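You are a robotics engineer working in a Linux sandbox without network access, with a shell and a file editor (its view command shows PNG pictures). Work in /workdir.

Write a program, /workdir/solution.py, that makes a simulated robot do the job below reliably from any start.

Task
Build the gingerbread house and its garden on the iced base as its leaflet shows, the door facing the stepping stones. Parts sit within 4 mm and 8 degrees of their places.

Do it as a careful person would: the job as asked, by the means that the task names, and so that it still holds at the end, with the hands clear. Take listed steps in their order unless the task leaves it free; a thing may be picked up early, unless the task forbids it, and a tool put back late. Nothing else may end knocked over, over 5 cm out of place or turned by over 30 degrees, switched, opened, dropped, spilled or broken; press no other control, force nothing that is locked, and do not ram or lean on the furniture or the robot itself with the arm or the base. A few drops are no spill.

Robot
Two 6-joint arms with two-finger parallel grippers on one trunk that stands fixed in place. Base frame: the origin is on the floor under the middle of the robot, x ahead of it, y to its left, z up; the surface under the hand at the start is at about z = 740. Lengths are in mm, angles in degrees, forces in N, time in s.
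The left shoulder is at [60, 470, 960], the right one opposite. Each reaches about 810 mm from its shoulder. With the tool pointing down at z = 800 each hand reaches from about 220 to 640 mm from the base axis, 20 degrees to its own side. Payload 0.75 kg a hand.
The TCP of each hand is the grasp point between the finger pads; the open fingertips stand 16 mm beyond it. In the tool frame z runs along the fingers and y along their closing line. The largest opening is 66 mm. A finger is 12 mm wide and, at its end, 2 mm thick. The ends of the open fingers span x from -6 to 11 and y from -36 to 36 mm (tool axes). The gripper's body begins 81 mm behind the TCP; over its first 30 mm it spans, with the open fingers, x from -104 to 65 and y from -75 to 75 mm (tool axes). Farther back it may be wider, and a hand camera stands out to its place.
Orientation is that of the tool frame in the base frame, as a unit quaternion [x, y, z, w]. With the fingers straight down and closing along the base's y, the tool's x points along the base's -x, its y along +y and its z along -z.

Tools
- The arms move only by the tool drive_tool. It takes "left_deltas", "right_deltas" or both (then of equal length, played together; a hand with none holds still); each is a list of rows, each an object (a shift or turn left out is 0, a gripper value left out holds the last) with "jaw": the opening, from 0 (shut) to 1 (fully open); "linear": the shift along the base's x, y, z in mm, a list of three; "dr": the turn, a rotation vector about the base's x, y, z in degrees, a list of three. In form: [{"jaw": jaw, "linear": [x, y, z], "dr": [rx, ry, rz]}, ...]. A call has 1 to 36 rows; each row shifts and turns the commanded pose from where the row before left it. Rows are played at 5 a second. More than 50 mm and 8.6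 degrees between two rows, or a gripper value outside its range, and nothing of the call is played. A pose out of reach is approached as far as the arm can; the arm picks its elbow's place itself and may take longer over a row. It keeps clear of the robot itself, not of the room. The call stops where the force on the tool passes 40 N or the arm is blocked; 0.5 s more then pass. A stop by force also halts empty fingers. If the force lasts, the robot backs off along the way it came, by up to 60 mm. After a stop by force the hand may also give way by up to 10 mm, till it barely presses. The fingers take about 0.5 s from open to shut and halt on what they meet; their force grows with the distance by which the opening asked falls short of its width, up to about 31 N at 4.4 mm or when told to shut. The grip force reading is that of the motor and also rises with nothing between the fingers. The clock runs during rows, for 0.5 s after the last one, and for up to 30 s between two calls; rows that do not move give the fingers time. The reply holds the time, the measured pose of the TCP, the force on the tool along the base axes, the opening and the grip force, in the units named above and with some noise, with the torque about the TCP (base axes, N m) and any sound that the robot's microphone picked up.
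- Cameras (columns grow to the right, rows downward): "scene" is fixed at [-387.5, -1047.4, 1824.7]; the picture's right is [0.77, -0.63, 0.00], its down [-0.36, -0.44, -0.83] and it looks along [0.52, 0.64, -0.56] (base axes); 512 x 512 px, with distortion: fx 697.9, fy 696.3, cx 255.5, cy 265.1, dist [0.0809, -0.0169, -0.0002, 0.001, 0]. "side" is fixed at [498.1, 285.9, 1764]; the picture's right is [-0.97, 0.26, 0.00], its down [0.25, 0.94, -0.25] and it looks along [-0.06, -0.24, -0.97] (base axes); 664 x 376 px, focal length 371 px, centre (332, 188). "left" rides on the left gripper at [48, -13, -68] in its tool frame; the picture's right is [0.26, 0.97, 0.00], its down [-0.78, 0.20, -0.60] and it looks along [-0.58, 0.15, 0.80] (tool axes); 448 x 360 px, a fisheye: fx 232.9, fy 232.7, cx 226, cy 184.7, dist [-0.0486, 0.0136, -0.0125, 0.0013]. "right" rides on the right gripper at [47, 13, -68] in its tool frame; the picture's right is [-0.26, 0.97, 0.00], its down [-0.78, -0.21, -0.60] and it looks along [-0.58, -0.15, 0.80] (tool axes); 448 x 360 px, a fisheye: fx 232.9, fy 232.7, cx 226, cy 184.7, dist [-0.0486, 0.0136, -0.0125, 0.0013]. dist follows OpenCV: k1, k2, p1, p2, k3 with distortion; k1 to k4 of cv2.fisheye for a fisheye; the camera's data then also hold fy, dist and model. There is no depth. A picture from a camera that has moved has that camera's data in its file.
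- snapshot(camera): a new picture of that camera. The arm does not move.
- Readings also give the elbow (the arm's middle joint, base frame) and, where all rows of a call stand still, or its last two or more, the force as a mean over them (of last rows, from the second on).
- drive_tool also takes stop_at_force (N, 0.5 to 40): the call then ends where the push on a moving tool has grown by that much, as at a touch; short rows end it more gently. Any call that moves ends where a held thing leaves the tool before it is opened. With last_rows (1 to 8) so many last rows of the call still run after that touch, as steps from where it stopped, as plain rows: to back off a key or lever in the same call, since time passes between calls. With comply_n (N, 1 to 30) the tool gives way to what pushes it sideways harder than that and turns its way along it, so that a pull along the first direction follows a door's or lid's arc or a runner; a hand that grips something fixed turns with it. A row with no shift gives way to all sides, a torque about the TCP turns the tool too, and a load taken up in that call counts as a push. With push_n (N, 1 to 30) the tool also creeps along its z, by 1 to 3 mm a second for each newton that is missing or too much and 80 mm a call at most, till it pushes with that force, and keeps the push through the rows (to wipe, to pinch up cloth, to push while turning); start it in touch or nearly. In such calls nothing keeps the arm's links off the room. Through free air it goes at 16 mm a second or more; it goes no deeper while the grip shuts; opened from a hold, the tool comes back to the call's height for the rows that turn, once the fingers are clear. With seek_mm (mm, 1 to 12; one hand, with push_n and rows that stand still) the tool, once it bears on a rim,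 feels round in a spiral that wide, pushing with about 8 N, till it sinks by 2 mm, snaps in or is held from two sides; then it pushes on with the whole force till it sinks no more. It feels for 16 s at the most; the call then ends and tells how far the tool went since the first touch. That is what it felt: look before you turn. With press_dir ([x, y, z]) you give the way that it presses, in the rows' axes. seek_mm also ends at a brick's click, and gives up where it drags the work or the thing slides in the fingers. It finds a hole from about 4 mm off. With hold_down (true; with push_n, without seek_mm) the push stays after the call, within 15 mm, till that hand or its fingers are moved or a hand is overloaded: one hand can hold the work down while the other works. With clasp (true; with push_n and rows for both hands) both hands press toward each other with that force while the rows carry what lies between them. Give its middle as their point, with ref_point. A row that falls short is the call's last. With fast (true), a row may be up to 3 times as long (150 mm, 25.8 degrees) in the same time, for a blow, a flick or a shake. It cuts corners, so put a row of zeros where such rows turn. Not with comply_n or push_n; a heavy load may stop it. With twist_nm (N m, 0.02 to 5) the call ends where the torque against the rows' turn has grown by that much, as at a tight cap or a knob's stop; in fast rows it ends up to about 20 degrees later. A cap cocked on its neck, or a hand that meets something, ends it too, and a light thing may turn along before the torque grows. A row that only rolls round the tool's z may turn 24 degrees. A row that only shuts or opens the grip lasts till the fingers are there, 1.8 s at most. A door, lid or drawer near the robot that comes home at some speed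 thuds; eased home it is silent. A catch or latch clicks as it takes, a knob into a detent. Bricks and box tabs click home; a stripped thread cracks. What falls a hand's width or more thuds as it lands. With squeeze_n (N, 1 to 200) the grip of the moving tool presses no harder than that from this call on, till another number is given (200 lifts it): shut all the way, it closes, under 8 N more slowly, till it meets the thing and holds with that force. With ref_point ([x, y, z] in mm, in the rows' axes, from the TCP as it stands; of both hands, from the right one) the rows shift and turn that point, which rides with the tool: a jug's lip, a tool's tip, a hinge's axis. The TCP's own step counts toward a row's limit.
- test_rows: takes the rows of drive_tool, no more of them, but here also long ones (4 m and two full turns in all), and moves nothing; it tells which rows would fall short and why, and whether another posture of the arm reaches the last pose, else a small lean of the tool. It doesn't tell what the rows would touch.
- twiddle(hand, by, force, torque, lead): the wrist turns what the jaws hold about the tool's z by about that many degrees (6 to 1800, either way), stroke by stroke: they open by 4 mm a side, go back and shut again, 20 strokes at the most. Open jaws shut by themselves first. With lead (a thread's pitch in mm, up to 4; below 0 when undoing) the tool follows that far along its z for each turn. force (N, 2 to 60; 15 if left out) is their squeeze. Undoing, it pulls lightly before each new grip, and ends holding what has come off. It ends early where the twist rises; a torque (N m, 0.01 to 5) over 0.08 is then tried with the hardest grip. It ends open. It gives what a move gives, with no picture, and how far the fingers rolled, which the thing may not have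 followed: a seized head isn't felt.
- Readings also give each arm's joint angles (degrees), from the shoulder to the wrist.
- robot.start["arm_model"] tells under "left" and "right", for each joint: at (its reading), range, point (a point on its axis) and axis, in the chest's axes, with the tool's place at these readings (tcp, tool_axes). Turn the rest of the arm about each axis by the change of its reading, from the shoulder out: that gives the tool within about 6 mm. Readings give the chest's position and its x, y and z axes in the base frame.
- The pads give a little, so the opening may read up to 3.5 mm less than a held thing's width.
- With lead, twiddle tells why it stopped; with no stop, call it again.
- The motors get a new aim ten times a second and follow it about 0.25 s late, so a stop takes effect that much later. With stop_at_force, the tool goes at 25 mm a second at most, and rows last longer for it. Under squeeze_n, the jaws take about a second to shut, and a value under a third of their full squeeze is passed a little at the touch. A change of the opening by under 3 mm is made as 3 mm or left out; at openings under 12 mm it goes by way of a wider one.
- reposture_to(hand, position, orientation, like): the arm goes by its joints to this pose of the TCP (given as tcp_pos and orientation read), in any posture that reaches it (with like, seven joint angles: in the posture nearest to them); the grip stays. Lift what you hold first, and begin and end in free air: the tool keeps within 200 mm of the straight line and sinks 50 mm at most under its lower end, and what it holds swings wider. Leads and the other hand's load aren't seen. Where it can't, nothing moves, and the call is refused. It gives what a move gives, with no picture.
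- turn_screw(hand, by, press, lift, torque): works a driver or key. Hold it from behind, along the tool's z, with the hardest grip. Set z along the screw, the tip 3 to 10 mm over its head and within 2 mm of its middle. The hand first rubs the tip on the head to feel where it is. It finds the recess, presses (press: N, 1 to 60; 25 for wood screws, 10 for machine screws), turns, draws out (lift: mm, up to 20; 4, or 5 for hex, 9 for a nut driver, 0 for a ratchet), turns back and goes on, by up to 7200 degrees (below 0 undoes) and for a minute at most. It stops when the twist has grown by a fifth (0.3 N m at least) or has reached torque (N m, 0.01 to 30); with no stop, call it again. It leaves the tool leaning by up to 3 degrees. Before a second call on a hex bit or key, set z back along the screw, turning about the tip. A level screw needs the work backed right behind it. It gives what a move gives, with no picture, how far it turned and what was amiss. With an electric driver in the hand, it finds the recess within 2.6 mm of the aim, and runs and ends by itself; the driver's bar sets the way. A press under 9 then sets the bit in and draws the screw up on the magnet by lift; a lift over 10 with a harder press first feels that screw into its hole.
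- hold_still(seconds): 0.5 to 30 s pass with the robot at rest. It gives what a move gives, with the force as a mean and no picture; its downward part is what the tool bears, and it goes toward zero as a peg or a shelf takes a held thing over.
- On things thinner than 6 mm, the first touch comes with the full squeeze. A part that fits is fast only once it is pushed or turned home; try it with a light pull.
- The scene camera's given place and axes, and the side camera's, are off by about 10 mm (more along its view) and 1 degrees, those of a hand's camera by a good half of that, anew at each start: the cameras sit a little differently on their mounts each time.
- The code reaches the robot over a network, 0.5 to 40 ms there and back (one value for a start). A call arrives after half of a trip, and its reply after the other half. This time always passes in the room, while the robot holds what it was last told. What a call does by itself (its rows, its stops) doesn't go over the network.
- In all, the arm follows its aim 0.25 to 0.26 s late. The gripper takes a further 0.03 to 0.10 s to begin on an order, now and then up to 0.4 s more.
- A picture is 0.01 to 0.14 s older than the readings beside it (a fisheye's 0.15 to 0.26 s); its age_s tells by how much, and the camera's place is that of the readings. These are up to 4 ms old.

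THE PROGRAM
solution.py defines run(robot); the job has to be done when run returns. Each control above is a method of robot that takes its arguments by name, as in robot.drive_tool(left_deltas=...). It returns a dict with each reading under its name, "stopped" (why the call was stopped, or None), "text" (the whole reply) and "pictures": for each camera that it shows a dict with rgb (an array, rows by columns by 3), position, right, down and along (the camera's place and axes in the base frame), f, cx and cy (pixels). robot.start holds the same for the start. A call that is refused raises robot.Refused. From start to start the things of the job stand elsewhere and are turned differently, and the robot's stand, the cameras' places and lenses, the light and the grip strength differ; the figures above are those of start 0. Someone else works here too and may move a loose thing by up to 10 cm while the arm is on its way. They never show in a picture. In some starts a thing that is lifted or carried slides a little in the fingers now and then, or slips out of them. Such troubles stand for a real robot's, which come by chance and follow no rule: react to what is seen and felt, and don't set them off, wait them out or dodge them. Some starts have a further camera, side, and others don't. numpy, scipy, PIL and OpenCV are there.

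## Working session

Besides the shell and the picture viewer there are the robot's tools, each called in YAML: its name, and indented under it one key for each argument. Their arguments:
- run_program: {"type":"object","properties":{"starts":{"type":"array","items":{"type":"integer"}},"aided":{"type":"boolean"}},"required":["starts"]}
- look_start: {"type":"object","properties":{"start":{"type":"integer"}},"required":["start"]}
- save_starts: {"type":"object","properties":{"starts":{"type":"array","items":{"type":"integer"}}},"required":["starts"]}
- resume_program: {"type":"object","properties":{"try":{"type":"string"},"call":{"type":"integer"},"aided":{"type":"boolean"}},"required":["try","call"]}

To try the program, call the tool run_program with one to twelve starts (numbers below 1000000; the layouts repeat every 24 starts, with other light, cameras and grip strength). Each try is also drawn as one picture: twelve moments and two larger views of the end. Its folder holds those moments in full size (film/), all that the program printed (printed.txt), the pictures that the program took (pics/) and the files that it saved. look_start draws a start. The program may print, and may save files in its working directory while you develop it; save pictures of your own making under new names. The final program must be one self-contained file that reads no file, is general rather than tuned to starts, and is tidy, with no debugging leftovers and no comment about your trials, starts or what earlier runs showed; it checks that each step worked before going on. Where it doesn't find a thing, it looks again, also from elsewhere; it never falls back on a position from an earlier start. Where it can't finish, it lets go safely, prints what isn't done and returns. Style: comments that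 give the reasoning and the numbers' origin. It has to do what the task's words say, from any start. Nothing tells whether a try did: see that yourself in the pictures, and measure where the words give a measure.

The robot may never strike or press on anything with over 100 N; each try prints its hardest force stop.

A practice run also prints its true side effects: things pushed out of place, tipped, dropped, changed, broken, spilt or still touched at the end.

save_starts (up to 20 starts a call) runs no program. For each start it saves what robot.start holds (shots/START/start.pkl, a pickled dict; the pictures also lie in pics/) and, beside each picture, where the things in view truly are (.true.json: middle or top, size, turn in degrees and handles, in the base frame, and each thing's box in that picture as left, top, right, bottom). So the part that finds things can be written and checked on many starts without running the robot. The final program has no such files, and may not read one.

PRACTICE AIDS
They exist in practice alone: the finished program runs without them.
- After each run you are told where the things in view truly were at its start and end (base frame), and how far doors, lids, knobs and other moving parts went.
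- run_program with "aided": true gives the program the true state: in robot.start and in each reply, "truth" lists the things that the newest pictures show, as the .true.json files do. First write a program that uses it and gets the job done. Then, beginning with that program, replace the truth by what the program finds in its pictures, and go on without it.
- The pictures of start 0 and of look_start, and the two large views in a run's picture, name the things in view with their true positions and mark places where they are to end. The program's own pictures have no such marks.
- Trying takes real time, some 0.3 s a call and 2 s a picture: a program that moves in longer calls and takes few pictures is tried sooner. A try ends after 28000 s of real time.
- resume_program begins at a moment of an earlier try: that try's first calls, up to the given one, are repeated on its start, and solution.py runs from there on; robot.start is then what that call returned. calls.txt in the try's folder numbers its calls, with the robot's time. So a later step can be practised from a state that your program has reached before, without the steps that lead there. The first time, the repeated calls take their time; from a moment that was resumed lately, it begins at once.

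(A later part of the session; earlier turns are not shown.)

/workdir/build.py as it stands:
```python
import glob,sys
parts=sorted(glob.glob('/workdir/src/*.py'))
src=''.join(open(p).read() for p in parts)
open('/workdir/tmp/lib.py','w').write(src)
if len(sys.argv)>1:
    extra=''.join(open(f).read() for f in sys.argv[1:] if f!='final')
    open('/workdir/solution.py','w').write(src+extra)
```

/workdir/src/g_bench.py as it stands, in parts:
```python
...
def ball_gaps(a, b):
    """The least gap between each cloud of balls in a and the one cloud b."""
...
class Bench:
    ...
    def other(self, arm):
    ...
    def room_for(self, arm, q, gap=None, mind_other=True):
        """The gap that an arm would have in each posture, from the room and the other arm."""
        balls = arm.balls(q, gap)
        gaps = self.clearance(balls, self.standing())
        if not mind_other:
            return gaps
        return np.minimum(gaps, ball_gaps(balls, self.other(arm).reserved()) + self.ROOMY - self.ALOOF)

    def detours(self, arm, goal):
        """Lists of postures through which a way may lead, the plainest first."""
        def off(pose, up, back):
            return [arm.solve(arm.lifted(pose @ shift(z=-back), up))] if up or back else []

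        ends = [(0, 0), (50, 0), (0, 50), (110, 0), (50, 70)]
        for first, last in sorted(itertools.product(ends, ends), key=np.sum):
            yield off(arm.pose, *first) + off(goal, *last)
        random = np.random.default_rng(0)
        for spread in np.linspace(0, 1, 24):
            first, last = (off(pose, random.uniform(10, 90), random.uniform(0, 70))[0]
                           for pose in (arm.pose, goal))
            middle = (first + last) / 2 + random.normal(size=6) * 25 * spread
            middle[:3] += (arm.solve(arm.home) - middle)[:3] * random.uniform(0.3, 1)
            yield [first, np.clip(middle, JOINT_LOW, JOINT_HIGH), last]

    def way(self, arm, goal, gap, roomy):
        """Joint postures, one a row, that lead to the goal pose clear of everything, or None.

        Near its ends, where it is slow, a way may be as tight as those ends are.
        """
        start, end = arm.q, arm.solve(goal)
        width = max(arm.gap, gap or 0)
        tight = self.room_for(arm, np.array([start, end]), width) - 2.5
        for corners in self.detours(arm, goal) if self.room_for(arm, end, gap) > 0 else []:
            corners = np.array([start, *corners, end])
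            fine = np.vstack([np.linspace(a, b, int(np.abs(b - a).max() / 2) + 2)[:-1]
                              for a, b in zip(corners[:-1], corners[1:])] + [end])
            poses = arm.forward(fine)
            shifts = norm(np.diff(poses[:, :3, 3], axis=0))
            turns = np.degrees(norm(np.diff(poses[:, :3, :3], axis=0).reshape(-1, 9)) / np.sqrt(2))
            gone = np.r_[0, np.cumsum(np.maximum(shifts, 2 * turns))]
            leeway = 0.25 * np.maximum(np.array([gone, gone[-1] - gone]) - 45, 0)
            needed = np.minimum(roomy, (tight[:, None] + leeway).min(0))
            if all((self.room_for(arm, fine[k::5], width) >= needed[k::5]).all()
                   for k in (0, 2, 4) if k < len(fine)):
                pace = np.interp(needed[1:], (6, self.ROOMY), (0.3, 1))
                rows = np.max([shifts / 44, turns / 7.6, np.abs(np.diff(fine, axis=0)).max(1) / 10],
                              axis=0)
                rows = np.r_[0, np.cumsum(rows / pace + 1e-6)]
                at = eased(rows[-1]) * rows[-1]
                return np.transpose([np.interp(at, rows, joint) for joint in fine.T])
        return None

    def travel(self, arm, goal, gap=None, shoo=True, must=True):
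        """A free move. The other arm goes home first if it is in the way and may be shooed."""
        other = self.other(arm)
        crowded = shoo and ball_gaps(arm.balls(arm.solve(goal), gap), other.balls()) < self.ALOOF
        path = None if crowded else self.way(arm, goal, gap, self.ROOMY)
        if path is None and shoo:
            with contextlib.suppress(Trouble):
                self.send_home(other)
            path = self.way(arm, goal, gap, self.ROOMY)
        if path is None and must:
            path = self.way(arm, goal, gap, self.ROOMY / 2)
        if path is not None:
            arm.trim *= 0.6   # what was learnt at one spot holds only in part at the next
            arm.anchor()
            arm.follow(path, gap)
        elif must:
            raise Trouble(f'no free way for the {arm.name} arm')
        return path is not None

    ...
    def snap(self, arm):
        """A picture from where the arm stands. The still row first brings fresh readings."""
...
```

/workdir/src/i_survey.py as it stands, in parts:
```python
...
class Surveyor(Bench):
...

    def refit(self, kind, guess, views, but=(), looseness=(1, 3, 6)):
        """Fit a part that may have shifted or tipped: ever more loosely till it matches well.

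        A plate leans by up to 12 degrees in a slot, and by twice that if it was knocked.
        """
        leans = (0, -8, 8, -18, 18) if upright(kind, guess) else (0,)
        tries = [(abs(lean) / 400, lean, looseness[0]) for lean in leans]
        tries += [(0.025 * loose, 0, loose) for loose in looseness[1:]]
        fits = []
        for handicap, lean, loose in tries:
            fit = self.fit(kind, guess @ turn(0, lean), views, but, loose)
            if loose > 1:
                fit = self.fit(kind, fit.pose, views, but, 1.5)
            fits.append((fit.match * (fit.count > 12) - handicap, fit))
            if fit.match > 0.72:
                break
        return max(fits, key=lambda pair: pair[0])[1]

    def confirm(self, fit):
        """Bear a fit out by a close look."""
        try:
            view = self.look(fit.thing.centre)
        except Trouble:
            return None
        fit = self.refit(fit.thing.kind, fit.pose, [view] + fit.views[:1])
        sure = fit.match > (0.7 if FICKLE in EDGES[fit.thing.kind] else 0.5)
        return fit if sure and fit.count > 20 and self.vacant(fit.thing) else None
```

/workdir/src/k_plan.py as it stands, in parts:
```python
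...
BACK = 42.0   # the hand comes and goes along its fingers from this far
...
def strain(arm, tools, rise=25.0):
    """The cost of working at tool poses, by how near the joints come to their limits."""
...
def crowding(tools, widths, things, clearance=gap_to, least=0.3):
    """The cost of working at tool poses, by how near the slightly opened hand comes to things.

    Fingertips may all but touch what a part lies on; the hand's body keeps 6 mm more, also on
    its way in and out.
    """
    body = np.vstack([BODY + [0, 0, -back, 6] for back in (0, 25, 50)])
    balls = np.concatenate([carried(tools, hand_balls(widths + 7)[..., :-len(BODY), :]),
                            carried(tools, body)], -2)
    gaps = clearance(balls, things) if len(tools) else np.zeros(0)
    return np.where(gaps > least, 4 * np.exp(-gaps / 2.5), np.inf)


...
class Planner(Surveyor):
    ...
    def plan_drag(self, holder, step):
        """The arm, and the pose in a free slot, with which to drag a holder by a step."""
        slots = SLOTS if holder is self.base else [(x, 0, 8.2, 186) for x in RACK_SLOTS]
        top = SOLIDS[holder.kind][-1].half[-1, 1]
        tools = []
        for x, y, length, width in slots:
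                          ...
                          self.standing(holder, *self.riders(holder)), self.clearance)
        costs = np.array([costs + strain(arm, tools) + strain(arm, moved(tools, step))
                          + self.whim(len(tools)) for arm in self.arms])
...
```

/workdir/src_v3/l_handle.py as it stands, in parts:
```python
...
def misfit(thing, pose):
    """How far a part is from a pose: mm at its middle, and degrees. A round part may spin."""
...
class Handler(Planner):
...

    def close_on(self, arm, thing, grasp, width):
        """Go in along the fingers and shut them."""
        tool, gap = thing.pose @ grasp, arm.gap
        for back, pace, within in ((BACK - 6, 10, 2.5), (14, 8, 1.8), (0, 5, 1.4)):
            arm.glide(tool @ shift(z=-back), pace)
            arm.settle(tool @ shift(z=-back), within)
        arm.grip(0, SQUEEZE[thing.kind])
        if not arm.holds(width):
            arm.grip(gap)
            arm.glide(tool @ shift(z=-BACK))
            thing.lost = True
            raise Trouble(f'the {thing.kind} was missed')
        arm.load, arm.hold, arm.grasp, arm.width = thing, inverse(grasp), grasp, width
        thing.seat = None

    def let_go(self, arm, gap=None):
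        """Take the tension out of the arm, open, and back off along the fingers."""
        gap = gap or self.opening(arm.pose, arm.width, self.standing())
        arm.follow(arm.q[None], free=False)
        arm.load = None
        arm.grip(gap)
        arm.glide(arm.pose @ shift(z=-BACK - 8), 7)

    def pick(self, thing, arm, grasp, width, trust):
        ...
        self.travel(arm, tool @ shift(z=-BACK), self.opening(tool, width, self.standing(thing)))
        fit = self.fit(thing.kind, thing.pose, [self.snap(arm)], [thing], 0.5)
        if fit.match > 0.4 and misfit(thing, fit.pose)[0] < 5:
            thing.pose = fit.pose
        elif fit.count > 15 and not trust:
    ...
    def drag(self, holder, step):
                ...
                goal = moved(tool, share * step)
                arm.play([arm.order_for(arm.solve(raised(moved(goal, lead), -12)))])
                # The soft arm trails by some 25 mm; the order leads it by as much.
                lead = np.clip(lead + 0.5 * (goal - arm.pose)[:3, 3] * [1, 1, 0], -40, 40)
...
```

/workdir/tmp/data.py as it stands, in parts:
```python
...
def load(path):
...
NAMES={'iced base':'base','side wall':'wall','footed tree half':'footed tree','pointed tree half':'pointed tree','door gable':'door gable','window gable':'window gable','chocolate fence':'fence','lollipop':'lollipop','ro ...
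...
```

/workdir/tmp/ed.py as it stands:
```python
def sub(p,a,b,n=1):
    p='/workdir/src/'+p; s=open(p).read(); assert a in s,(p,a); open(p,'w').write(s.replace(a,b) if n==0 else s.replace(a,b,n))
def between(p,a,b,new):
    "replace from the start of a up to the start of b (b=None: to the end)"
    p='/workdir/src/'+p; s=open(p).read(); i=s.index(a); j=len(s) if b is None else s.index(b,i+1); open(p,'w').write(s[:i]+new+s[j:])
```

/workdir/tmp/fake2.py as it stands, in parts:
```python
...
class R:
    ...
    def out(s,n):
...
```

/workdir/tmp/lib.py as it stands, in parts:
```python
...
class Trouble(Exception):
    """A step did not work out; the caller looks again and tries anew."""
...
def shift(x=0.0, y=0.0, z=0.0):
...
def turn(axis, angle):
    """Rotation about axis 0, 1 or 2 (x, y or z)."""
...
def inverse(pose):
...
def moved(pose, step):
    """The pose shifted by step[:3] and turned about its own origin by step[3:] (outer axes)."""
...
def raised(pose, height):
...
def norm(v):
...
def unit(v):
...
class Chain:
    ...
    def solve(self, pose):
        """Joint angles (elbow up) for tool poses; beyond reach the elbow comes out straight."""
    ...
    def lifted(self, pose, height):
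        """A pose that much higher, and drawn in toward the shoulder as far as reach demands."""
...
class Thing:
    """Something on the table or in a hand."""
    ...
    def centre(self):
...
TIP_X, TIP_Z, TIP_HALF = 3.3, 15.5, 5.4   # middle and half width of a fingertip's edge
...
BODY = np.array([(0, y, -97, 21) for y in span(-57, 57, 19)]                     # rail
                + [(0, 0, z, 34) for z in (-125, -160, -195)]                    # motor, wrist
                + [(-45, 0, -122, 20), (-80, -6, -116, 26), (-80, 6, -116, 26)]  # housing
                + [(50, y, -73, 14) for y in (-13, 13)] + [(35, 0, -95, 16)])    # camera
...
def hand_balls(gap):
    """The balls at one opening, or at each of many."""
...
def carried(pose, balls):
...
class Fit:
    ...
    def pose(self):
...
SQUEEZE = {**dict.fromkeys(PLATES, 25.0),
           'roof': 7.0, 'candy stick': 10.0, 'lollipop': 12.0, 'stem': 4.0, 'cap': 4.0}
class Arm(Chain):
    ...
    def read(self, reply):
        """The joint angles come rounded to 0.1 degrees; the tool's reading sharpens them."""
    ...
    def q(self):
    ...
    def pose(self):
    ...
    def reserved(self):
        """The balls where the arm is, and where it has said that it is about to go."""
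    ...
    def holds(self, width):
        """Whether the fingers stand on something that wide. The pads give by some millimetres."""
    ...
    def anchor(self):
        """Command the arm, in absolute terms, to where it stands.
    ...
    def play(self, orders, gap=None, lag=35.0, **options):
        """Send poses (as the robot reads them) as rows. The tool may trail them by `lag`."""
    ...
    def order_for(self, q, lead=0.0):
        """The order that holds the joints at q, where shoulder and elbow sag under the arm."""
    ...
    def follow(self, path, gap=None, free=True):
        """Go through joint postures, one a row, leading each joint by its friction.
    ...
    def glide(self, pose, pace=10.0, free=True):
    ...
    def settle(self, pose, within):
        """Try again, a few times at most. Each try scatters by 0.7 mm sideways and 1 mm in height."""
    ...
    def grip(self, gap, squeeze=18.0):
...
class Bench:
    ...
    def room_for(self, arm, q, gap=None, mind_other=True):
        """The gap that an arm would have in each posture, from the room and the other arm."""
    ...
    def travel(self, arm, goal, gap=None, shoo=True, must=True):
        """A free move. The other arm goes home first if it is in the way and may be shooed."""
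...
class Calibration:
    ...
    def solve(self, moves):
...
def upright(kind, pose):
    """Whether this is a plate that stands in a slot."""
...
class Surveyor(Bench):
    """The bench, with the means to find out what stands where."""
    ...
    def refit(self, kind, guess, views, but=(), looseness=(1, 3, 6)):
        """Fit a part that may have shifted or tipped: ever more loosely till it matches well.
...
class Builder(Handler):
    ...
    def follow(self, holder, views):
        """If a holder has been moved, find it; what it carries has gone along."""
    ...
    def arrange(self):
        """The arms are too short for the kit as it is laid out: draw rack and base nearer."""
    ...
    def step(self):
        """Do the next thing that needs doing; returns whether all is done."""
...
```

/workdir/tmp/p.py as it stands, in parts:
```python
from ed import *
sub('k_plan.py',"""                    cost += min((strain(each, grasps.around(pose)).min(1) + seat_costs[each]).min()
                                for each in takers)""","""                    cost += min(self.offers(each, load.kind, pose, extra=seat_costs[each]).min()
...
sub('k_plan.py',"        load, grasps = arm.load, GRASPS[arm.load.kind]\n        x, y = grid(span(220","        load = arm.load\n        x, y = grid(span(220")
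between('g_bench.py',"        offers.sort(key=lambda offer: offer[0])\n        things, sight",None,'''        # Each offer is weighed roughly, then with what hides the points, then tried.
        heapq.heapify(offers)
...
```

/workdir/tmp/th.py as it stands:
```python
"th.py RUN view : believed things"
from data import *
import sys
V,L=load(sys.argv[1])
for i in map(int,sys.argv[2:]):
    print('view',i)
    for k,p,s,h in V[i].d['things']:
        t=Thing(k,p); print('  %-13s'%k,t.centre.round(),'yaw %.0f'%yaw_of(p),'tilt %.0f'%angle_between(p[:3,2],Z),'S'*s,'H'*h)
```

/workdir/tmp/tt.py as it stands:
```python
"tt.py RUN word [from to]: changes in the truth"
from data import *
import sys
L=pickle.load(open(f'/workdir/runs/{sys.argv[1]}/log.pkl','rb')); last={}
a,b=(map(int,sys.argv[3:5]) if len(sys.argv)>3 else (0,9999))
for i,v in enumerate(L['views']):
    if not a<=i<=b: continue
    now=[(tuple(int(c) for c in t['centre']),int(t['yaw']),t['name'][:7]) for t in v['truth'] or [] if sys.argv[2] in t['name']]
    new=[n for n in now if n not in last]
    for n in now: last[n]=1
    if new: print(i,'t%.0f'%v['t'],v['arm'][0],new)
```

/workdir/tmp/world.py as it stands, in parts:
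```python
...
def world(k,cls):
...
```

```bash
cd /workdir/tmp; cat > pg.py <<'E'
"pregrasp and inspect fits of racked plates against the truth"
from data import *
import re,sys
def mk(v):
    b=Surveyor.__new__(Surveyor); b.things=[Thing(a,p) for a,p,_,h in v.d['things']]; return b
for k in (0,5,7,8):
    V,L=load(f'025_start{k}'); N=open(f'/workdir/runs/025_start{k}/note.txt').read().split('\n')
    for j,l in enumerate(N):
        m=re.match(r'\[ *\d+ +\d+ +(\d+)\] inspect ([a-z ]+) \[([^\]]*)\]',l)
        if not m or m[2] not in PLATES: continue
        i=int(m[1])-1; c=np.array([float(a) for a in m[3].split()]); out=''
        for v,loose in ((V[i],(1,3,6)),(V[i+1],(0.6,))):
            b=mk(v); t=min([t for t in b.things if t.kind==m[2]],key=lambda t:norm(t.centre-c))
            if not upright(t.kind,t.pose): break
            f=b.refit(t.kind,t.pose,[v],[t],loose); lean=lambda p:np.degrees(np.arcsin(p[2,1]))*-np.sign(p[0,1])
            out+=' | guess %5.1f fit %5.1f m%.2f n%3d'%(lean(t.pose),lean(f.pose),f.match,f.count)
        T=[x for x in V[i].d['truth'] if NAMES[x['name']]==m[2]]
        x=min(T,key=lambda x:norm(np.array(x['centre'])-c)) if T else {}
        print(k,i,m[2][:8].ljust(8),out,'true',x.get('tilt'))
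E
python3 pg.py
```

```text
0 41 wall      | guess  -0.2 fit  -0.6 m0.84 n119 | guess  -0.6 fit  -0.7 m0.69 n 72 true 0
0 55 wall      | guess  -0.1 fit  -0.4 m0.70 n118 | guess  -0.4 fit  -0.3 m0.73 n 66 true 0
0 69 window g  | guess  -0.3 fit  -0.3 m0.79 n156 | guess  -0.3 fit  -0.7 m0.69 n 67 true 0
0 85 door gab  | guess  -0.7 fit  -0.8 m0.78 n148 | guess  -0.8 fit  -0.6 m0.72 n 68 true 0
0 149 footed t  | guess  -0.2 fit   1.5 m0.54 n 78 | guess  -2.8 fit  -2.3 m0.36 n 72 true 0
0 151 footed t  | guess  -2.8 fit  -2.2 m0.61 n 78 | guess  -3.0 fit -10.8 m0.41 n 68 true 0
0 163 footed t  | guess  -3.0 fit  11.4 m0.79 n 59 | guess  12.5 fit   8.6 m0.28 n 55 true 0
0 165 footed t  | guess  12.5 fit  19.2 m0.63 n 57 | guess  20.2 fit  25.0 m0.59 n 97 true 0
0 179 footed t  | guess   0.6 fit   2.0 m0.60 n 76 | guess  -0.2 fit  -0.9 m0.59 n 71 true 0
0 193 pointed   | guess  -0.3 fit  -6.1 m0.81 n 65 | guess  -6.1 fit  -5.3 m0.64 n 61 true 4
0 207 pointed   | guess  -0.1 fit -10.3 m0.75 n 63 | guess -10.3 fit  -9.6 m0.61 n 51 true 10
5 44 wall      | guess  -0.2 fit  -0.0 m0.67 n122 | guess  -0.0 fit  -0.8 m0.61 n 71 true 0
5 58 wall      | guess   0.0 fit   0.4 m0.67 n124 | guess   0.4 fit  -0.1 m0.76 n 67 true 0
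5 72 window g  | guess  -0.6 fit   0.3 m0.80 n156 | guess   0.3 fit   0.0 m0.73 n 61 true 0
5 88 door gab  | guess   0.3 fit  -1.4 m0.90 n142 | guess  -1.4 fit  -0.0 m0.87 n 82 true 0
7 56 wall      | guess   1.0 fit   0.3 m0.67 n123 | guess   0.3 fit  -1.0 m0.68 n 65 true 0
7 70 wall      | guess   0.9 fit   0.8 m0.73 n123 | guess   0.8 fit  -0.7 m0.74 n 65 true 0
7 88 window g  | guess   0.8 fit   0.4 m0.77 n164 | guess   0.4 fit  -0.5 m0.73 n 66 true 0
7 104 door gab  | guess   0.3 fit -10.0 m0.73 n133 | guess -10.0 fit -10.4 m0.62 n 67 true 10
7 153 footed t  | guess   0.9 fit  -8.2 m0.50 n 79 | guess -16.6 fit -14.0 m0.52 n 65 true 10
7 155 footed t  | guess -16.6 fit -16.5 m0.55 n 78 | guess -16.6 fit -14.0 m0.53 n 64 true 10
7 169 footed t  | guess   0.9 fit   0.2 m0.66 n 77 | guess  -0.2 fit   0.4 m0.64 n 68 true 0
7 185 pointed   | guess   0.9 fit  -0.1 m0.73 n 63 | guess  -0.1 fit   0.8 m0.65 n 61 true 0
7 199 pointed   | guess   0.2 fit   0.4 m0.68 n 59 | guess  -1.9 fit  -0.4 m0.62 n 61 true 0
8 63 wall      | guess  -0.1 fit   0.2 m0.68 n122 | guess   0.2 fit  -1.1 m0.65 n 70 true 0
8 77 wall      | guess   0.3 fit   0.2 m0.68 n117 | guess   0.2 fit   0.1 m0.69 n 61 true 0
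8 95 window g  | guess   1.2 fit   0.1 m0.73 n166 | guess   0.1 fit  -0.3 m0.74 n 66 true 0
8 115 door gab  | guess   3.6 fit  -9.0 m0.67 n130 | guess  -7.7 fit  -9.5 m0.83 n 79 true 10
8 161 footed t  | guess   0.5 fit  -8.3 m0.56 n 72 | guess  -8.3 fit  -9.6 m0.56 n 49 true 10
8 175 footed t  | guess   1.2 fit   4.5 m0.57 n 76 | guess   4.4 fit   8.8 m0.64 n 70 true 10
8 191 pointed   | guess   0.3 fit   8.9 m0.89 n 65 | guess   8.9 fit   9.4 m0.59 n 61 true 10
8 207 pointed   | guess   0.1 fit -10.0 m0.73 n 57 | guess -10.0 fit  -9.8 m0.63 n 48 true 10
```

```bash
cd /workdir/tmp; python3 tt.py 025_start0 tree 0 170 | cut -c1-200; python3 th.py 025_start0 149 | grep -E "tree|rack|base"; python3 zm.py 025_start0 3 170 footed_tree 149 150 152 163
```

```text
0 t14 l [((378, 357, 779), -86, 'footed '), ((385, 268, 782), -86, 'pointed'), ((426, 271, 779), -86, 'footed '), ((419, 361, 782), -86, 'pointed')]
151 t829 l [((380, 267, 782), -86, 'pointed')]
152 t836 l [((421, 271, 779), -86, 'footed ')]
153 t860 r [((426, 271, 771), -85, 'footed ')]
167 t921 l [((376, 358, 779), -86, 'footed '), ((377, 267, 782), -86, 'pointed'), ((429, 272, 797), -85, 'footed '), ((414, 360, 783), -86, 'pointed')]
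168 t932 l [((276, -27, 939), 2, 'footed ')]
169 t939 l [((275, -28, 814), 2, 'footed ')]
  base          [358.  31. 749.] yaw -177 tilt 0  
  rack          [459. 317. 747.] yaw 5 tilt 0  
  pointed tree  [415. 358. 784.] yaw 94 tilt 0  
  footed tree   [422. 269. 779.] yaw 94 tilt 1  
  pointed tree  [381. 265. 783.] yaw 93 tilt 0  
  footed tree   [374. 355. 780.] yaw 95 tilt 1  
```

View /workdir/tmp/a.png

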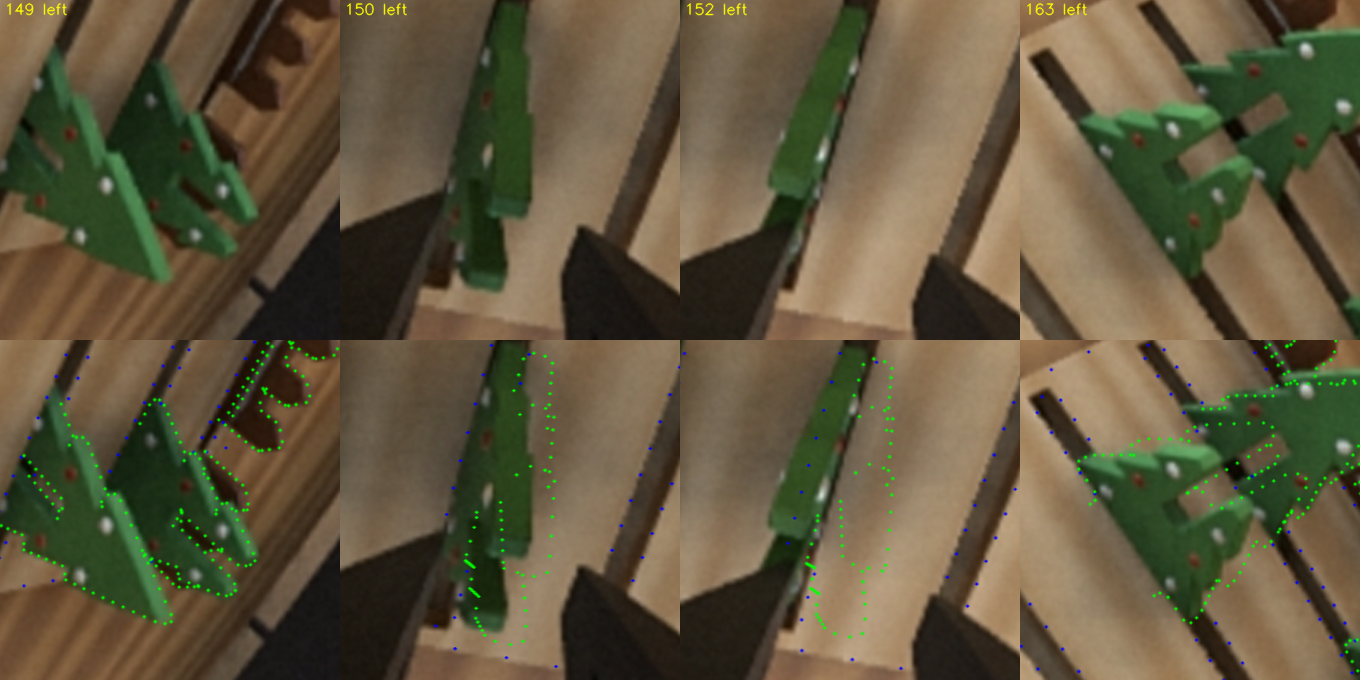

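```bash
cd /workdir/tmp; python3 - <<'E'
from ed import *
between('i_survey.py',"    def refit(self","    def confirm",'''    def refit(self, kind, guess, views, but=(), looseness=(1, 3, 6)):
        """Fit a part that may have shifted or tipped: ever more loosely till it matches well.

        A plate leans by up to 12 degrees in a slot, and by twice that if it was knocked. A loose
        fit may slide along the line of sight, so it has to match clearly better.
        """
        best, leans = (-1, None), (0, -8, 8, -18, 18) if upright(kind, guess) else (0,)
        for loose in looseness:
            for lean in leans if loose == looseness[0] else (0,):
                fit = self.fit(kind, guess @ turn(0, lean), views, but, loose)
                if loose > 1:
                    fit = self.fit(kind, fit.pose, views, but, 1.5)
                score = fit.match * (fit.count > 12) - abs(lean) / 400 - 0.025 * (loose - 1)
                best = max(best, (score, fit), key=lambda pair: pair[0])
                if score > 0.72:
                    break
            if best[0] > (0.45 if len(leans) > 1 else 0.7):
                break
        return best[1]

''')
between('g_bench.py',"    def detours(self","        random = np.random.default_rng(0)\n        for spread",'''    def detours(self, arm, goal, tight):
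        """Lists of postures through which a way may lead, the plainest first.

        A tight end is best left, or come to, from above or along the fingers.
        """
        def off(pose, up, back):
            return [arm.solve(arm.lifted(pose @ shift(z=-back), up))] if up or back else []

        def length(ends):
            return sum(sum(end) or 300 * (gap < self.ROOMY - 3) for end, gap in zip(ends, tight))

        ends = [(0, 0), (50, 0), (0, 50), (110, 0), (50, 70)]
        for first, last in sorted(itertools.product(ends, ends), key=length):
            yield off(arm.pose, *first) + off(goal, *last)
''')
sub('g_bench.py',"self.detours(arm, goal) if","self.detours(arm, goal, tight) if")
between('l_handle.py',"    def close_on","    def let_go",'''    def close_on(self, arm, thing, grasp, width):
        """Go in along the fingers, in steps too short to harm what they may land on, and shut them."""
        tool, gap = thing.pose @ grasp, arm.gap
        for back, pace, within in ((BACK - 6, 10, 2.5), (25, 8, 4), (14, 8, 1.8), (0, 5, 1.4)):
            goal = tool @ shift(z=-back)
            arm.glide(goal, pace)
            arm.settle(goal, within)
            if (inverse(goal) @ arm.pose)[2, 3] < -4.5:
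                break
        else:
            arm.grip(0, SQUEEZE[thing.kind])
        if arm.gap > gap - 2 or not arm.holds(width):
            arm.grip(gap)
            arm.glide(tool @ shift(z=-BACK))
            thing.lost = not self.other(arm).load
            raise Trouble(f'the {thing.kind} was missed')
        arm.load, arm.hold, arm.grasp, arm.width = thing, inverse(grasp), grasp, width
        thing.seat = None

''')
sub('l_handle.py',"""        fit = self.fit(thing.kind, thing.pose, [self.snap(arm)], [thing], 0.5)
        if fit.match > 0.4 and misfit(thing, fit.pose)[0] < 5:
""","""        leaning = upright(thing.kind, thing.pose)
        fit = self.refit(thing.kind, thing.pose, [self.snap(arm)], [thing], [1 if leaning else 0.5])
        if fit.match > 0.4 and misfit(thing, fit.pose)[0] < (14 if leaning else 5):
""")
sub('l_handle.py',"""                arm.play([arm.order_for(arm.solve(raised(moved(goal, lead), -12)))])
""","""                arm.play([arm.order_for(arm.solve(raised(moved(goal, lead), -12)))], lag=90)
""")
sub('l_handle.py',"""        arm.follow(arm.q[None], free=False)
        arm.glide(raised(arm.pose, 30), 6)
""","""        arm.anchor()
        arm.glide(raised(arm.pose, 30), 6)
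""")
sub('k_plan.py',"strain(arm, tools) + strain(arm, moved(tools, step))","strain(arm, tools) + strain(arm, moved(tools, step + 25 * unit(step)))")
sub('k_plan.py',"""    Fingertips may all but touch what a part lies on; the hand's body keeps 6 mm more, also on
    its way in and out.
    \"\"\"
    body = np.vstack([BODY + [0, 0, -back, 6] for back in (0, 25, 50)])
    balls = np.concatenate([carried(tools, hand_balls(widths + 7)[..., :-len(BODY), :]),
                            carried(tools, body)], -2)
""","""    Fingertips may all but touch what a part lies on. Farther back the hand is less well known
    and swings wider, so it keeps up to 8 mm more, also on its way in and out.
    \"\"\"
    body = np.vstack([BODY + [0, 0, -back, 8] for back in (0, 25, 50)])
    fingers = hand_balls(widths + 7)[..., :-len(BODY), :]
    fingers[..., 3] += np.clip(0.14 * (TIP_Z - 12 - fingers[..., 2]), 0, 7)
    balls = np.concatenate([carried(tools, fingers), carried(tools, body)], -2)
""")
E
cd ..; python3 build.py; cd tmp; python3 pg.py | awk '{print}' | grep -E "^0 1[456]|^7 15|^8 1[67]"; (python3 fake2.py 0 1 2 3 4 5 6 7 8 9 10 11 > f1.txt 2>&1 &) ; python3 fake2.py 12 13 14 15 16 17 18 19 20 21 22 23 > f2.txt 2>&1; cat f1.txt f2.txt | cut -c1-330
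```

```text
0 149 footed t  | guess  -0.2 fit   1.5 m0.54 n 78 | guess  -2.8 fit  -2.3 m0.36 n 72 true 0
0 151 footed t  | guess  -2.8 fit  -2.2 m0.61 n 78 | guess  -3.0 fit -10.8 m0.41 n 68 true 0
0 163 footed t  | guess  -3.0 fit  12.5 m0.61 n 74 | guess  12.5 fit   8.6 m0.28 n 55 true 0
0 165 footed t  | guess  12.5 fit  19.2 m0.63 n 57 | guess  20.2 fit  25.0 m0.59 n 97 true 0
7 153 footed t  | guess   0.9 fit  -8.2 m0.50 n 79 | guess -16.6 fit -14.0 m0.52 n 65 true 10
7 155 footed t  | guess -16.6 fit -16.5 m0.55 n 78 | guess -16.6 fit -14.0 m0.53 n 64 true 10
8 161 footed t  | guess   0.5 fit  -8.3 m0.56 n 72 | guess  -8.3 fit  -9.6 m0.56 n 49 true 10
8 175 footed t  | guess   1.2 fit   4.5 m0.57 n 76 | guess   4.4 fit   8.8 m0.64 n 70 true 10
0 base [-160.    0.] wall:L>L1 wall:L>L1 wind:L>L1 door:L>L0 roof:R>R1 roof:R_ roof:R>R2 cand:R>R2 foot:L>L1 foot:L>L0 poin:L~>R2 poin:L~TROUBLE no free way for the right arm [('step', 2384), ('build_in', 2365), ('<lambda>', 26), ('hand_over', 2065), ('travel', 1171)] | 606 s sim, 17 cpu
1 loll:R_ stem:R_ base [-200.    0.] wall:L>L1 wall:L>L1 wind:L>L1 door:L>L0 roof:R>R1 roof:R_ roof:R>R2 cand:R>R3 foot:L>L1 foot:L>L0 poin:L~TROUBLE no free way for the right arm [('step', 2384), ('build_in', 2365), ('<lambda>', 26), ('hand_over', 2065), ('travel', 1171)] | 596 s sim, 21 cpu
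2 stem:L_ base [-140.  -20.] wall:L>L2 wall:L>L1 wind:L>L0 door:L>L1 roof:R>R2 roof:R>R0 cand:R>R2 foot:L>L0 foot:L>L0 poin:L~~>L1 poin:L~~>L2 stem:L>L2 loll:R>R1 loll:R>R4 cap:R>R6 fenc:L~>R1 fenc:L>L2 fenc:L>L1 | 1054 s sim, 36 cpu
3 base [-100.  -60.] wall:L>L2 wall:L>L1 wind:L>L2 door:L>L1 roof:R>R1 roof:R>R1 cand:R>R2 foot:L>L1 foot:L>L0 poin:L~>R2 TROUBLE no free way for the right arm [('step', 2384), ('build_in', 2361), ('<lambda>', 26), ('seat', 2145), ('travel', 1171)] | 485 s sim, 17 cpu
4 loll:L_ base [-180.    0.] wall:L>L1 wall:L>L1 wind:L>L0 door:L>L1 roof:R>R1 roof:R>R0 cand:R>R2 foot:L>L0 foot:L>L0 poin:L~~>L1 poin:L~~>L2 stem:R_ stem:L>L3 loll:R>R2 loll:L>L3 cap:R>R6 fenc:L~>R2 fenc:L>L2 fenc:L>L1 | 1066 s sim, 41 cpu
5 loll:L_ loll:L_ base [-220.    0.] wall:L>L0 wall:L>L1 wind:L>L0 door:L>L0 roof:R>R1 roof:R_ roof:L>L0 cand:R>R6 foot:L>L2 foot:L>L1 poin:L~>R2 poin:L~TROUBLE no free way for the right arm [('step', 2384), ('build_in', 2365), ('<lambda>', 26), ('hand_over', 2065), ('travel', 1171)] | 662 s sim, 26 cpu
6 stem:L_ base [-180.   40.] wall:L>L0 wall:L>L1 wind:L>L0 door:L>L0 roof:R>R1 roof:R_ roof:L>L0 cand:R>R6 foot:L>L2 foot:L>L1 poin:L~>R2 poin:L~TROUBLE no free way for the right arm [('step', 2384), ('build_in', 2365), ('<lambda>', 26), ('hand_over', 2065), ('travel', 1171)] | 656 s sim, 21 cpu
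7 rack [-100.    0.] base [-180.   20.] wall:L>L1 wall:L>L1 wind:L>L0 door:L>L2 roof:R>R2 roof:R>R1 cand:R>R2 foot:L>L1 foot:L>L5 poin:L~~>L2 poin:L~>R5 stem:R>R3 loll:R>R1 loll:R>R2 cap:R>R2 fenc:L~>R3 fenc:L~TROUBLE no free way for the right arm [('step', 2384), ('build_in', 2365), ('<lambda>', 26), ('hand_over', 2065), ('trav
8 rack [-140.    0.] roof:R_ loll:R_ base [-200.    0.] wall:L>L1 wall:L>L5 wind:L>L2 door:L>L1 roof:R>R0 roof:R>R1 cand:R>R2 foot:R>R1 foot:L~>R1 poin:L~TROUBLE no free way for the right arm [('step', 2384), ('build_in', 2365), ('<lambda>', 26), ('hand_over', 2065), ('travel', 1171)] | 617 s sim, 26 cpu
9 rack [-100.    0.] base [-100.    0.] wall:L>L2 wall:L>L1 wind:L>L3 door:L>L1 roof:R>R1 roof:R12 rack [-140.    0.] loll:L_ base [-240.    0.] wall:L>L0 wall:L>L1 wind:L>L1 door:L>L0 roof:R>R1 roof:R_ roof:L>L0 cand:R>R4 foot:L>L4 foot:L>L2 poin:L~>R1 TROUBLE no free way for the right arm [('step', 2384), ('build_in', 2361), (
13 rack [-120.    0.] loll:R_ base [-180.    0.] wall:L>L3 wall:L>L2 wind:L~>R1 door:L>L2 roof:R>R0 roof:R>R1 cand:R>R2 foot:L>L6 foot:L>L1 poin:L~>R1 poin:L~TROUBLE no free way for the right arm [('step', 2384), ('build_in', 2365), ('<lambda>', 26), ('hand_over', 2065), ('travel', 1171)] | 646 s sim, 22 cpu
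14 roof:R_ base [-220.    0.] wall:L>L0 wall:L>L1 wind:L>L0 door:L>L0 roof:R>R1 roof:R_ roof:L>L1 cand:R>R4 foot:L>L3 foot:L>L1 poin:L~>R1 TROUBLE no free way for the right arm [('step', 2384), ('build_in', 2361), ('<lambda>', 26), ('seat', 2145), ('travel', 1171)] | 585 s sim, 20 cpu
15 base [-180.   80.] wall:L>L3 wall:L>L1 wind:L>L3 door:L>L1 roof:R>R1 roof:R_ roof:R>R2 cand:R>R2 foot:L>L1 foot:L>L1 poin:L~TROUBLE no free way for the right arm [('step', 2384), ('build_in', 2365), ('<lambda>', 26), ('hand_over', 2065), ('travel', 1171)] | 538 s sim, 18 cpu
16 rack [-140.    0.] base [-40.  20.] loll:R_ base [-60.   0.] wall:L>L7 wall:L~>R2 wind:L~>R5 door:L~>R2 roof:R>R2 roof:R_ roof:L>L3 cand:R>R5 foot:R>R2 foot:L~>R1 poin:L~TROUBLE no free way for the right arm [('step', 2384), ('build_in', 2365), ('<lambda>', 26), ('hand_over', 2065), ('travel', 1171)] | 702 s sim, 24 cpu
17 loll:R_ base [-220.    0.] wall:L>L0 wall:L>L1 wind:L>L0 door:L>L0 roof:R>R1 roof:R>R3 cand:R>R4 foot:L>L3 foot:L>L1 poin:L~TROUBLE no free way for the right arm [('step', 2384), ('build_in', 2365), ('<lambda>', 26), ('hand_over', 2065), ('travel', 1171)] | 526 s sim, 20 cpu
18 rack [-140.    0.] wall:R>R2 wall:R>R2 wind:R>R4 door:L~>R1 roof:R>R1 roof:R>R3 cand:R>R3 foot:R>R2 foot:R>R1 poin:L~>R2 poin:L~TROUBLE no free way for the right arm [('step', 2384), ('build_in', 2365), ('<lambda>', 26), ('hand_over', 2065), ('travel', 1171)] | 622 s sim, 21 cpu
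19 loll:R_ loll:R_ base [-220.    0.] wall:L>L1 wall:L>L2 wind:L>L1 door:L>L1 roof:R>R0 roof:R_ roof:R>R1 cand:R>R2 foot:L~>R1 foot:L>L3 poin:L~TROUBLE no free way for the right arm [('step', 2384), ('build_in', 2365), ('<lambda>', 26), ('hand_over', 2065), ('travel', 1171)] | 622 s sim, 23 cpu
20 base [-180.   40.] wall:L>L1 wall:L>L1 wind:L>L0 door:L>L1 roof:R>R2 roof:R>R1 cand:R>R2 foot:L>L2 foot:L>L5 poin:L~TROUBLE no free way for the right arm [('step', 2384), ('build_in', 2365), ('<lambda>', 26), ('hand_over', 2065), ('travel', 1171)] | 481 s sim, 15 cpu
21 rack [-60.   0.] loll:R_ base [-220.   40.] wall:L>L0 wall:L>L0 wind:L>L0 door:L>L0 roof:R>R1 roof:R_ roof:L>L0 cand:R>R5 foot:L>L2 foot:L>L1 poin:L~>R2 poin:L~TROUBLE no free way for the right arm [('step', 2384), ('build_in', 2365), ('<lambda>', 26), ('hand_over', 2065), ('travel', 1171)] | 688 s sim, 22 cpu
22 loll:L_ loll:R_ base [-220.    0.] wall:L>L0 wall:L>L0 wind:L>L0 door:L>L0 roof:R>R1 roof:R_ roof:L>L1 cand:R>R6 foot:L>L2 foot:L>L1 poin:L~TROUBLE no free way for the right arm [('step', 2384), ('build_in', 2365), ('<lambda>', 26), ('hand_over', 2065), ('travel', 1171)] | 599 s sim, 25 cpu
23 roof:R_ loll:L_ base [-240.   40.] wall:L>L0 wall:L>L1 wind:L>L1 door:L>L0 roof:R>R1 roof:R>R2 cand:R>R3 foot:L>L5 foot:L>L2 poin:L~TROUBLE no free way for the right arm [('step', 2384), ('build_in', 2365), ('<lambda>', 26), ('hand_over', 2065), ('travel', 1171)] | 548 s sim, 19 cpu
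```

```bash
cd /workdir/tmp; python3 - <<'E'
from ed import *
sub('g_bench.py',"ball_gaps(balls, self.other(arm).reserved()) + self.ROOMY - self.ALOOF)","ball_gaps(balls, self.other(arm).reserved()) * self.ROOMY / self.ALOOF)")
E
cd ..; python3 build.py; cd tmp; cat > all.sh <<'E'
#!/bin/bash
cd /workdir/tmp; export OMP_NUM_THREADS=1 OPENBLAS_NUM_THREADS=1
python3 fake2.py 0 1 2 3 4 5 6 7 8 9 10 11 > f1.txt 2>&1 &
python3 fake2.py 12 13 14 15 16 17 18 19 20 21 22 23 > f2.txt 2>&1; wait
E
chmod +x all.sh; ./all.sh; cat f1.txt f2.txt | sed -E 's/wall:L>L[0-3] //g; s/(wind|door|foot):L>L[0-3] //g; s/(roof|cand|loll|stem):R>R[0-3] //g; s/ +/ /g' | cut -c1-300
```

```text
Still running in the background as job /tmp/bash_jobs.1000/1b525fbce513 (pid 9387).
```

```bash
cd /workdir/tmp; cat /tmp/bash_jobs.1000/1b525fbce513/rc 2>/dev/null; pgrep -af fake2; cat f1.txt f2.txt | sed -E 's/wall:L>L[0-3] //g; s/(wind|door|foot):L>L[0-3] //g; s/(roof|cand|loll|stem):R>R[0-3] //g; s/ +/ /g' | cut -c1-260
```

```text
0
0 base [-160. 0.] roof:R_ poin:L~>R2 poin:L~>R3 stem:R>R6 loll:L>L1 loll:R_ loll:L>L1 cap:R>R2 fenc:L>L2 fenc:L>L2 fenc:L>L1 | 1003 s sim, 73 cpu
1 loll:R_ stem:R_ base [-200. 0.] roof:R_ poin:L~>R3 poin:L~>R5 stem:L>L3 loll:L>L2 loll:R_ loll:L>L2 cap:R>R3 fenc:L>L2 fenc:L>L2 fenc:L>L1 | 1054 s sim, 60 cpu
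2 stem:L_ base [-140. -20.] poin:L~~>L1 poin:L~~>L2 stem:L>L2 loll:R>R4 cap:R>R6 fenc:L~>R1 fenc:L>L2 fenc:L>L1 | 1056 s sim, 35 cpu
3 base [-100. -60.] poin:L~>R2 poin:L~>R2 stem:R>R5 loll:R_ loll:L>L2 loll:R_ loll:L>L1 cap:R>R2 fenc:L>L3 fenc:L>L2 fenc:L>L0 | 980 s sim, 61 cpu
4 loll:L_ base [-180. 0.] poin:L~~>L1 poin:L~~>L2 stem:R_ stem:L>L3 loll:L>L3 cap:R>R6 fenc:L~>R2 fenc:L>L2 fenc:L>L1 | 1066 s sim, 42 cpu
5 loll:L_ loll:L_ base [-220. 0.] roof:R_ roof:L>L0 cand:R>R6 poin:L~>R2 poin:L~>R3 loll:L>L2 loll:R>R8 cap:R>R2 fenc:L>L2 fenc:L>L2 fenc:L>L1 | 1031 s sim, 50 cpu
6 stem:L_ base [-180. 40.] roof:R_ roof:L>L0 cand:R>R6 poin:L~>R2 poin:L~>R3 loll:L>L2 loll:R>R9 cap:R>R2 fenc:L>L2 fenc:L>L2 fenc:L>L1 | 1034 s sim, 39 cpu
7 rack [-100. 0.] base [-180. 20.] foot:L>L5 poin:L~~>L2 poin:L~>R5 cap:R>R2 fenc:L~>R3 fenc:L~>R5 fenc:L~>R2 rack [100. 0.] | 1100 s sim, 38 cpu
8 rack [-140. 0.] roof:R_ loll:R_ base [-200. 0.] wall:L>L5 foot:R>R1 foot:L~>R1 poin:L~>R2 poin:L~>R1 loll:R>R5 cap:R>R1 fenc:L>L3 fenc:L>L5 fenc:L>L5 rack [140. 0.] | 1103 s sim, 47 cpu
9 rack [-100. 0.] base [-100. 0.] roof:R_ poin:L~>R2 poin:L~>R2 stem:R>R4 loll:R_ loll:L>L2 loll:R_ loll:R>R6 cap:R>R2 fenc:L>L4 fenc:L>L2 fenc:L>L1 rack [100. 0.] | 1087 s sim, 67 cpu
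10 loll:L_ base [-200. 40.] roof:R_ foot:L~>R1 poin:L~>R1 poin:L~>R1 loll:L>L3 loll:R_ cap:R>R1 fenc:L>L2 fenc:L>L3 fenc:L>L2 | 1058 s sim, 49 cpu
11 loll:R_ roof:R_ base [-200. 20.] poin:L~>R6 poin:L~>R2 loll:R_ cap:R>R2 fenc:L>L4 fenc:L~>R2 fenc:L~>R1 | 1095 s sim, 57 cpu
E no free way for the right arm [('step', 2384), ('build_in', 2365), ('<lambda>', 26), ('hand_over', 2065), ('travel', 1171)] | 467 s sim, 27 cpu
11 loll:R_ roof:R_ base [-200. 20.] poin:L~>R6 poin:L~TROUBLE no free way for the right arm [('step', 2384), ('build_in', 2365), ('<lambda>', 26), ('hand_over', 2065), ('travel', 1171)] | 644 s sim, 34 cpu
12 rack [-140. 0.] loll:L_ base [-240. 0.] roof:R_ roof:L>L0 cand:R>R4 foot:L>L4 poin:L~>R1 poin:L~>R2 loll:L>L2 cap:R>R1 fenc:L>L3 fenc:L>L2 fenc:L>L2 rack [140. -0.] | 1081 s sim, 71 cpu
13 rack [-120. 0.] loll:R_ base [-180. 0.] wind:L~>R1 foot:L>L6 poin:L~>R1 poin:L~>R2 loll:R>R7 loll:R>R9 TROUBLE no place to look from [('step', 2384), ('build_in', 2371), ('take', 2296), ('inspect', 2283), ('look', 1189), ('post', 1229)] | 842 s sim, 45 cpu
14 roof:R_ base [-220. 0.] roof:R_ roof:L>L1 cand:R>R4 poin:L~>R1 poin:L~>R2 loll:R_ loll:R>R4 loll:R_ cap:R>R1 fenc:L>L2 fenc:L>L2 fenc:L>L2 | 1098 s sim, 64 cpu
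15 base [-180. 80.] roof:R_ poin:L~>R2 poin:L~>R3 TROUBLE no free way for the right arm [('step', 2384), ('build_in', 2361), ('<lambda>', 26), ('seat', 2145), ('travel', 1171)] | 648 s sim, 22 cpu
16 rack [-140. 0.] base [-40. 20.] loll:R_ base [-60. 0.] wall:L>L7 wall:L~>R2 wind:L~>R5 door:L~>R2 roof:R_ roof:L>L3 cand:R>R5 foot:R>R2 foot:L~>R1 poin:L~>R2 poin:L~>R2 cap:R>R1 fenc:L>L2 fenc:R>R2 fenc:R>R2 rack [140. 0.] | 1180 s sim, 39 cpu
17 loll:R_ base [-220. 0.] cand:R>R4 poin:L~>R1 TROUBLE no free way for the right arm [('step', 2384), ('build_in', 2361), ('<lambda>', 26), ('seat', 2145), ('travel', 1171)] | 552 s sim, 19 cpu
18 rack [-140. 0.] wall:R>R2 wall:R>R2 wind:R>R4 door:L~>R1 foot:R>R2 foot:R>R1 poin:L~>R2 poin:L~>R5 loll:R_ cap:R>R1 fenc:R>R5 fenc:R>R1 fenc:R>R1 rack [140. 0.] | 1074 s sim, 45 cpu
19 loll:R_ loll:R_ base [-220. 0.] roof:R_ foot:L~>R1 poin:L~>R1 poin:L~>R1 loll:R_ cap:R>R1 fenc:L>L2 fenc:L>L5 fenc:L>L4 | 1104 s sim, 56 cpu
20 base [-180. 40.] foot:L>L5 poin:L~TROUBLE no free way for the right arm [('step', 2384), ('build_in', 2365), ('<lambda>', 26), ('hand_over', 2065), ('travel', 1171)] | 481 s sim, 16 cpu
21 rack [-60. 0.] loll:R_ base [-220. 40.] roof:R_ roof:L>L0 cand:R>R5 poin:L~>R2 poin:L~>R4 loll:R>R4 loll:R>R6 cap:R>R2 fenc:L>L3 fenc:L>L2 fenc:L>L1 rack [60. 0.] | 1091 s sim, 43 cpu
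22 loll:L_ loll:R_ base [-220. 0.] roof:R_ roof:L>L1 cand:R>R6 poin:L~>R2 poin:L~>R2 loll:L>L2 loll:R>R4 cap:R>R1 fenc:L>L3 fenc:L>L2 fenc:L>L1 | 1047 s sim, 46 cpu
23 roof:R_ loll:L_ base [-240. 40.] foot:L>L5 poin:L~>R1 poin:L~>R2 loll:L>L2 loll:R>R9 cap:R>R1 fenc:L>L2 fenc:L>L2 fenc:L>L2 | 1008 s sim, 49 cpu
```

```bash
cd /workdir/tmp; cat > f3.py <<'E'
from fake2 import *
f=S.Bench.travel
def tr(s,arm,goal,gap=None,shoo=True,must=True):
    try: return f(s,arm,goal,gap,shoo,must)
    except Trouble:
        o=s.other(arm); e=arm.solve(goal); w=max(arm.gap,gap or 0)
        print('\nFAIL',arm.name,'q',arm.q.round(),'goal',e.round(),arm.pose[:3,3].round(),goal[:3,3].round(),'room',s.room_for(arm,np.array([arm.q,e]),w),s.room_for(arm,np.array([arm.q,e]),w,False),'other',o.pose[:3,3].round(),o.q.round()); raise
S.Bench.travel=tr
for k in map(int,sys.argv[1:]):
    b=world(k,S.Builder); b.rack_place=Thing('rack',b.rack.pose)
    import io,contextlib; out=io.StringIO()
    with contextlib.redirect_stdout(out):
        try:
            for arm in sorted(b.arms,key=lambda a:-abs(a.pose[1,3])): b.travel(arm,arm.home,shoo=False)
            b.arrange()
            for n in range(70):
                if b.step(): break
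        except Trouble as e: print(e,[(t.kind,t.centre.round()) for t in b.things if t.kind in('cap','block','base')])
    print(k,'\n'.join(l[-330:] for l in out.getvalue().split('\n')[1:]) or out.getvalue()[-300:])
E
export OMP_NUM_THREADS=1; (python3 f3.py 17 20 > f1.txt &  python3 f3.py 15 13 > f2.txt; wait); cat f1.txt f2.txt
```

```text
17 FAIL left q [ 82.  41.  71. -51.  36. 100.] goal [ 35. -11. 114.  -0.  77.   0.] [ 243. -153.  912.] [ 300.  300. 1000.] room [ 9.5 30. ] [ 9.5 30. ] other [ 295. -201.  858.] [46. 27. 96.  6. 83. 71.]

FAIL right q [46. 27. 96.  6. 83. 71.] goal [  62.   27.   79.  -19.   65. -112.] [ 295. -201.  858.] [354. -47. 929.] room [14.88 -6.18] [30. 30.] other [ 243. -153.  912.] [ 82.  41.  71. -51.  36. 100.]
no free way for the right arm [('base', array([317.,  42., 749.])), ('block', array([ 420., -247.,  750.])), ('cap', array([ 398., -314.,  766.]))]

20 FAIL right q [ 28.  40.  75.  32. 112. -89.] goal [  72.   -4.  131.  -33.   51. -145.] [ 348. -209.  909.] [ 235. -210.  906.] room [30.    6.45] [30. 30.] other [ 270. -180.  880.] [ 64.  52.  55.  49.  43. -99.]
no free way for the right arm [('base', array([358.,  -1., 749.])), ('block', array([ 372., -302.,  750.])), ('cap', array([ 375., -372.,  766.]))]

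15 FAIL left q [ 82.  41.  71. -51.  36. 100.] goal [ 35. -11. 114.  -0.  77.   0.] [ 243. -153.  912.] [ 300.  300. 1000.] room [ 9.5 30. ] [ 9.5 30. ] other [ 295. -201.  858.] [46. 27. 96.  6. 83. 71.]

FAIL right q [46. 27. 96.  6. 83. 71.] goal [ 64.  21.  89.   9.  52. 155.] [ 295. -201.  858.] [261.  -2. 929.] room [ 14.88 -20.05] [30. 30.] other [ 243. -153.  912.] [ 82.  41.  71. -51.  36. 100.]
no free way for the right arm [('base', array([351.,  -6., 749.])), ('block', array([ 446., -330.,  750.])), ('cap', array([ 428., -398.,  766.]))]

13 se [-180.    0.] wall:L>L3 wall:L>L2 wind:L~>R1 door:L>L2 roof:R>R0 roof:R>R1 cand:R>R2 foot:L>L6 foot:L>L1 poin:L~>R1 poin:L~>R2 stem:R>R2 loll:R>R7 loll:R>R9 no place to look from [('base', array([347., -49., 749.])), ('block', array([ 399., -274.,  750.])), ('cap', array([ 376., -341.,  766.]))]
```

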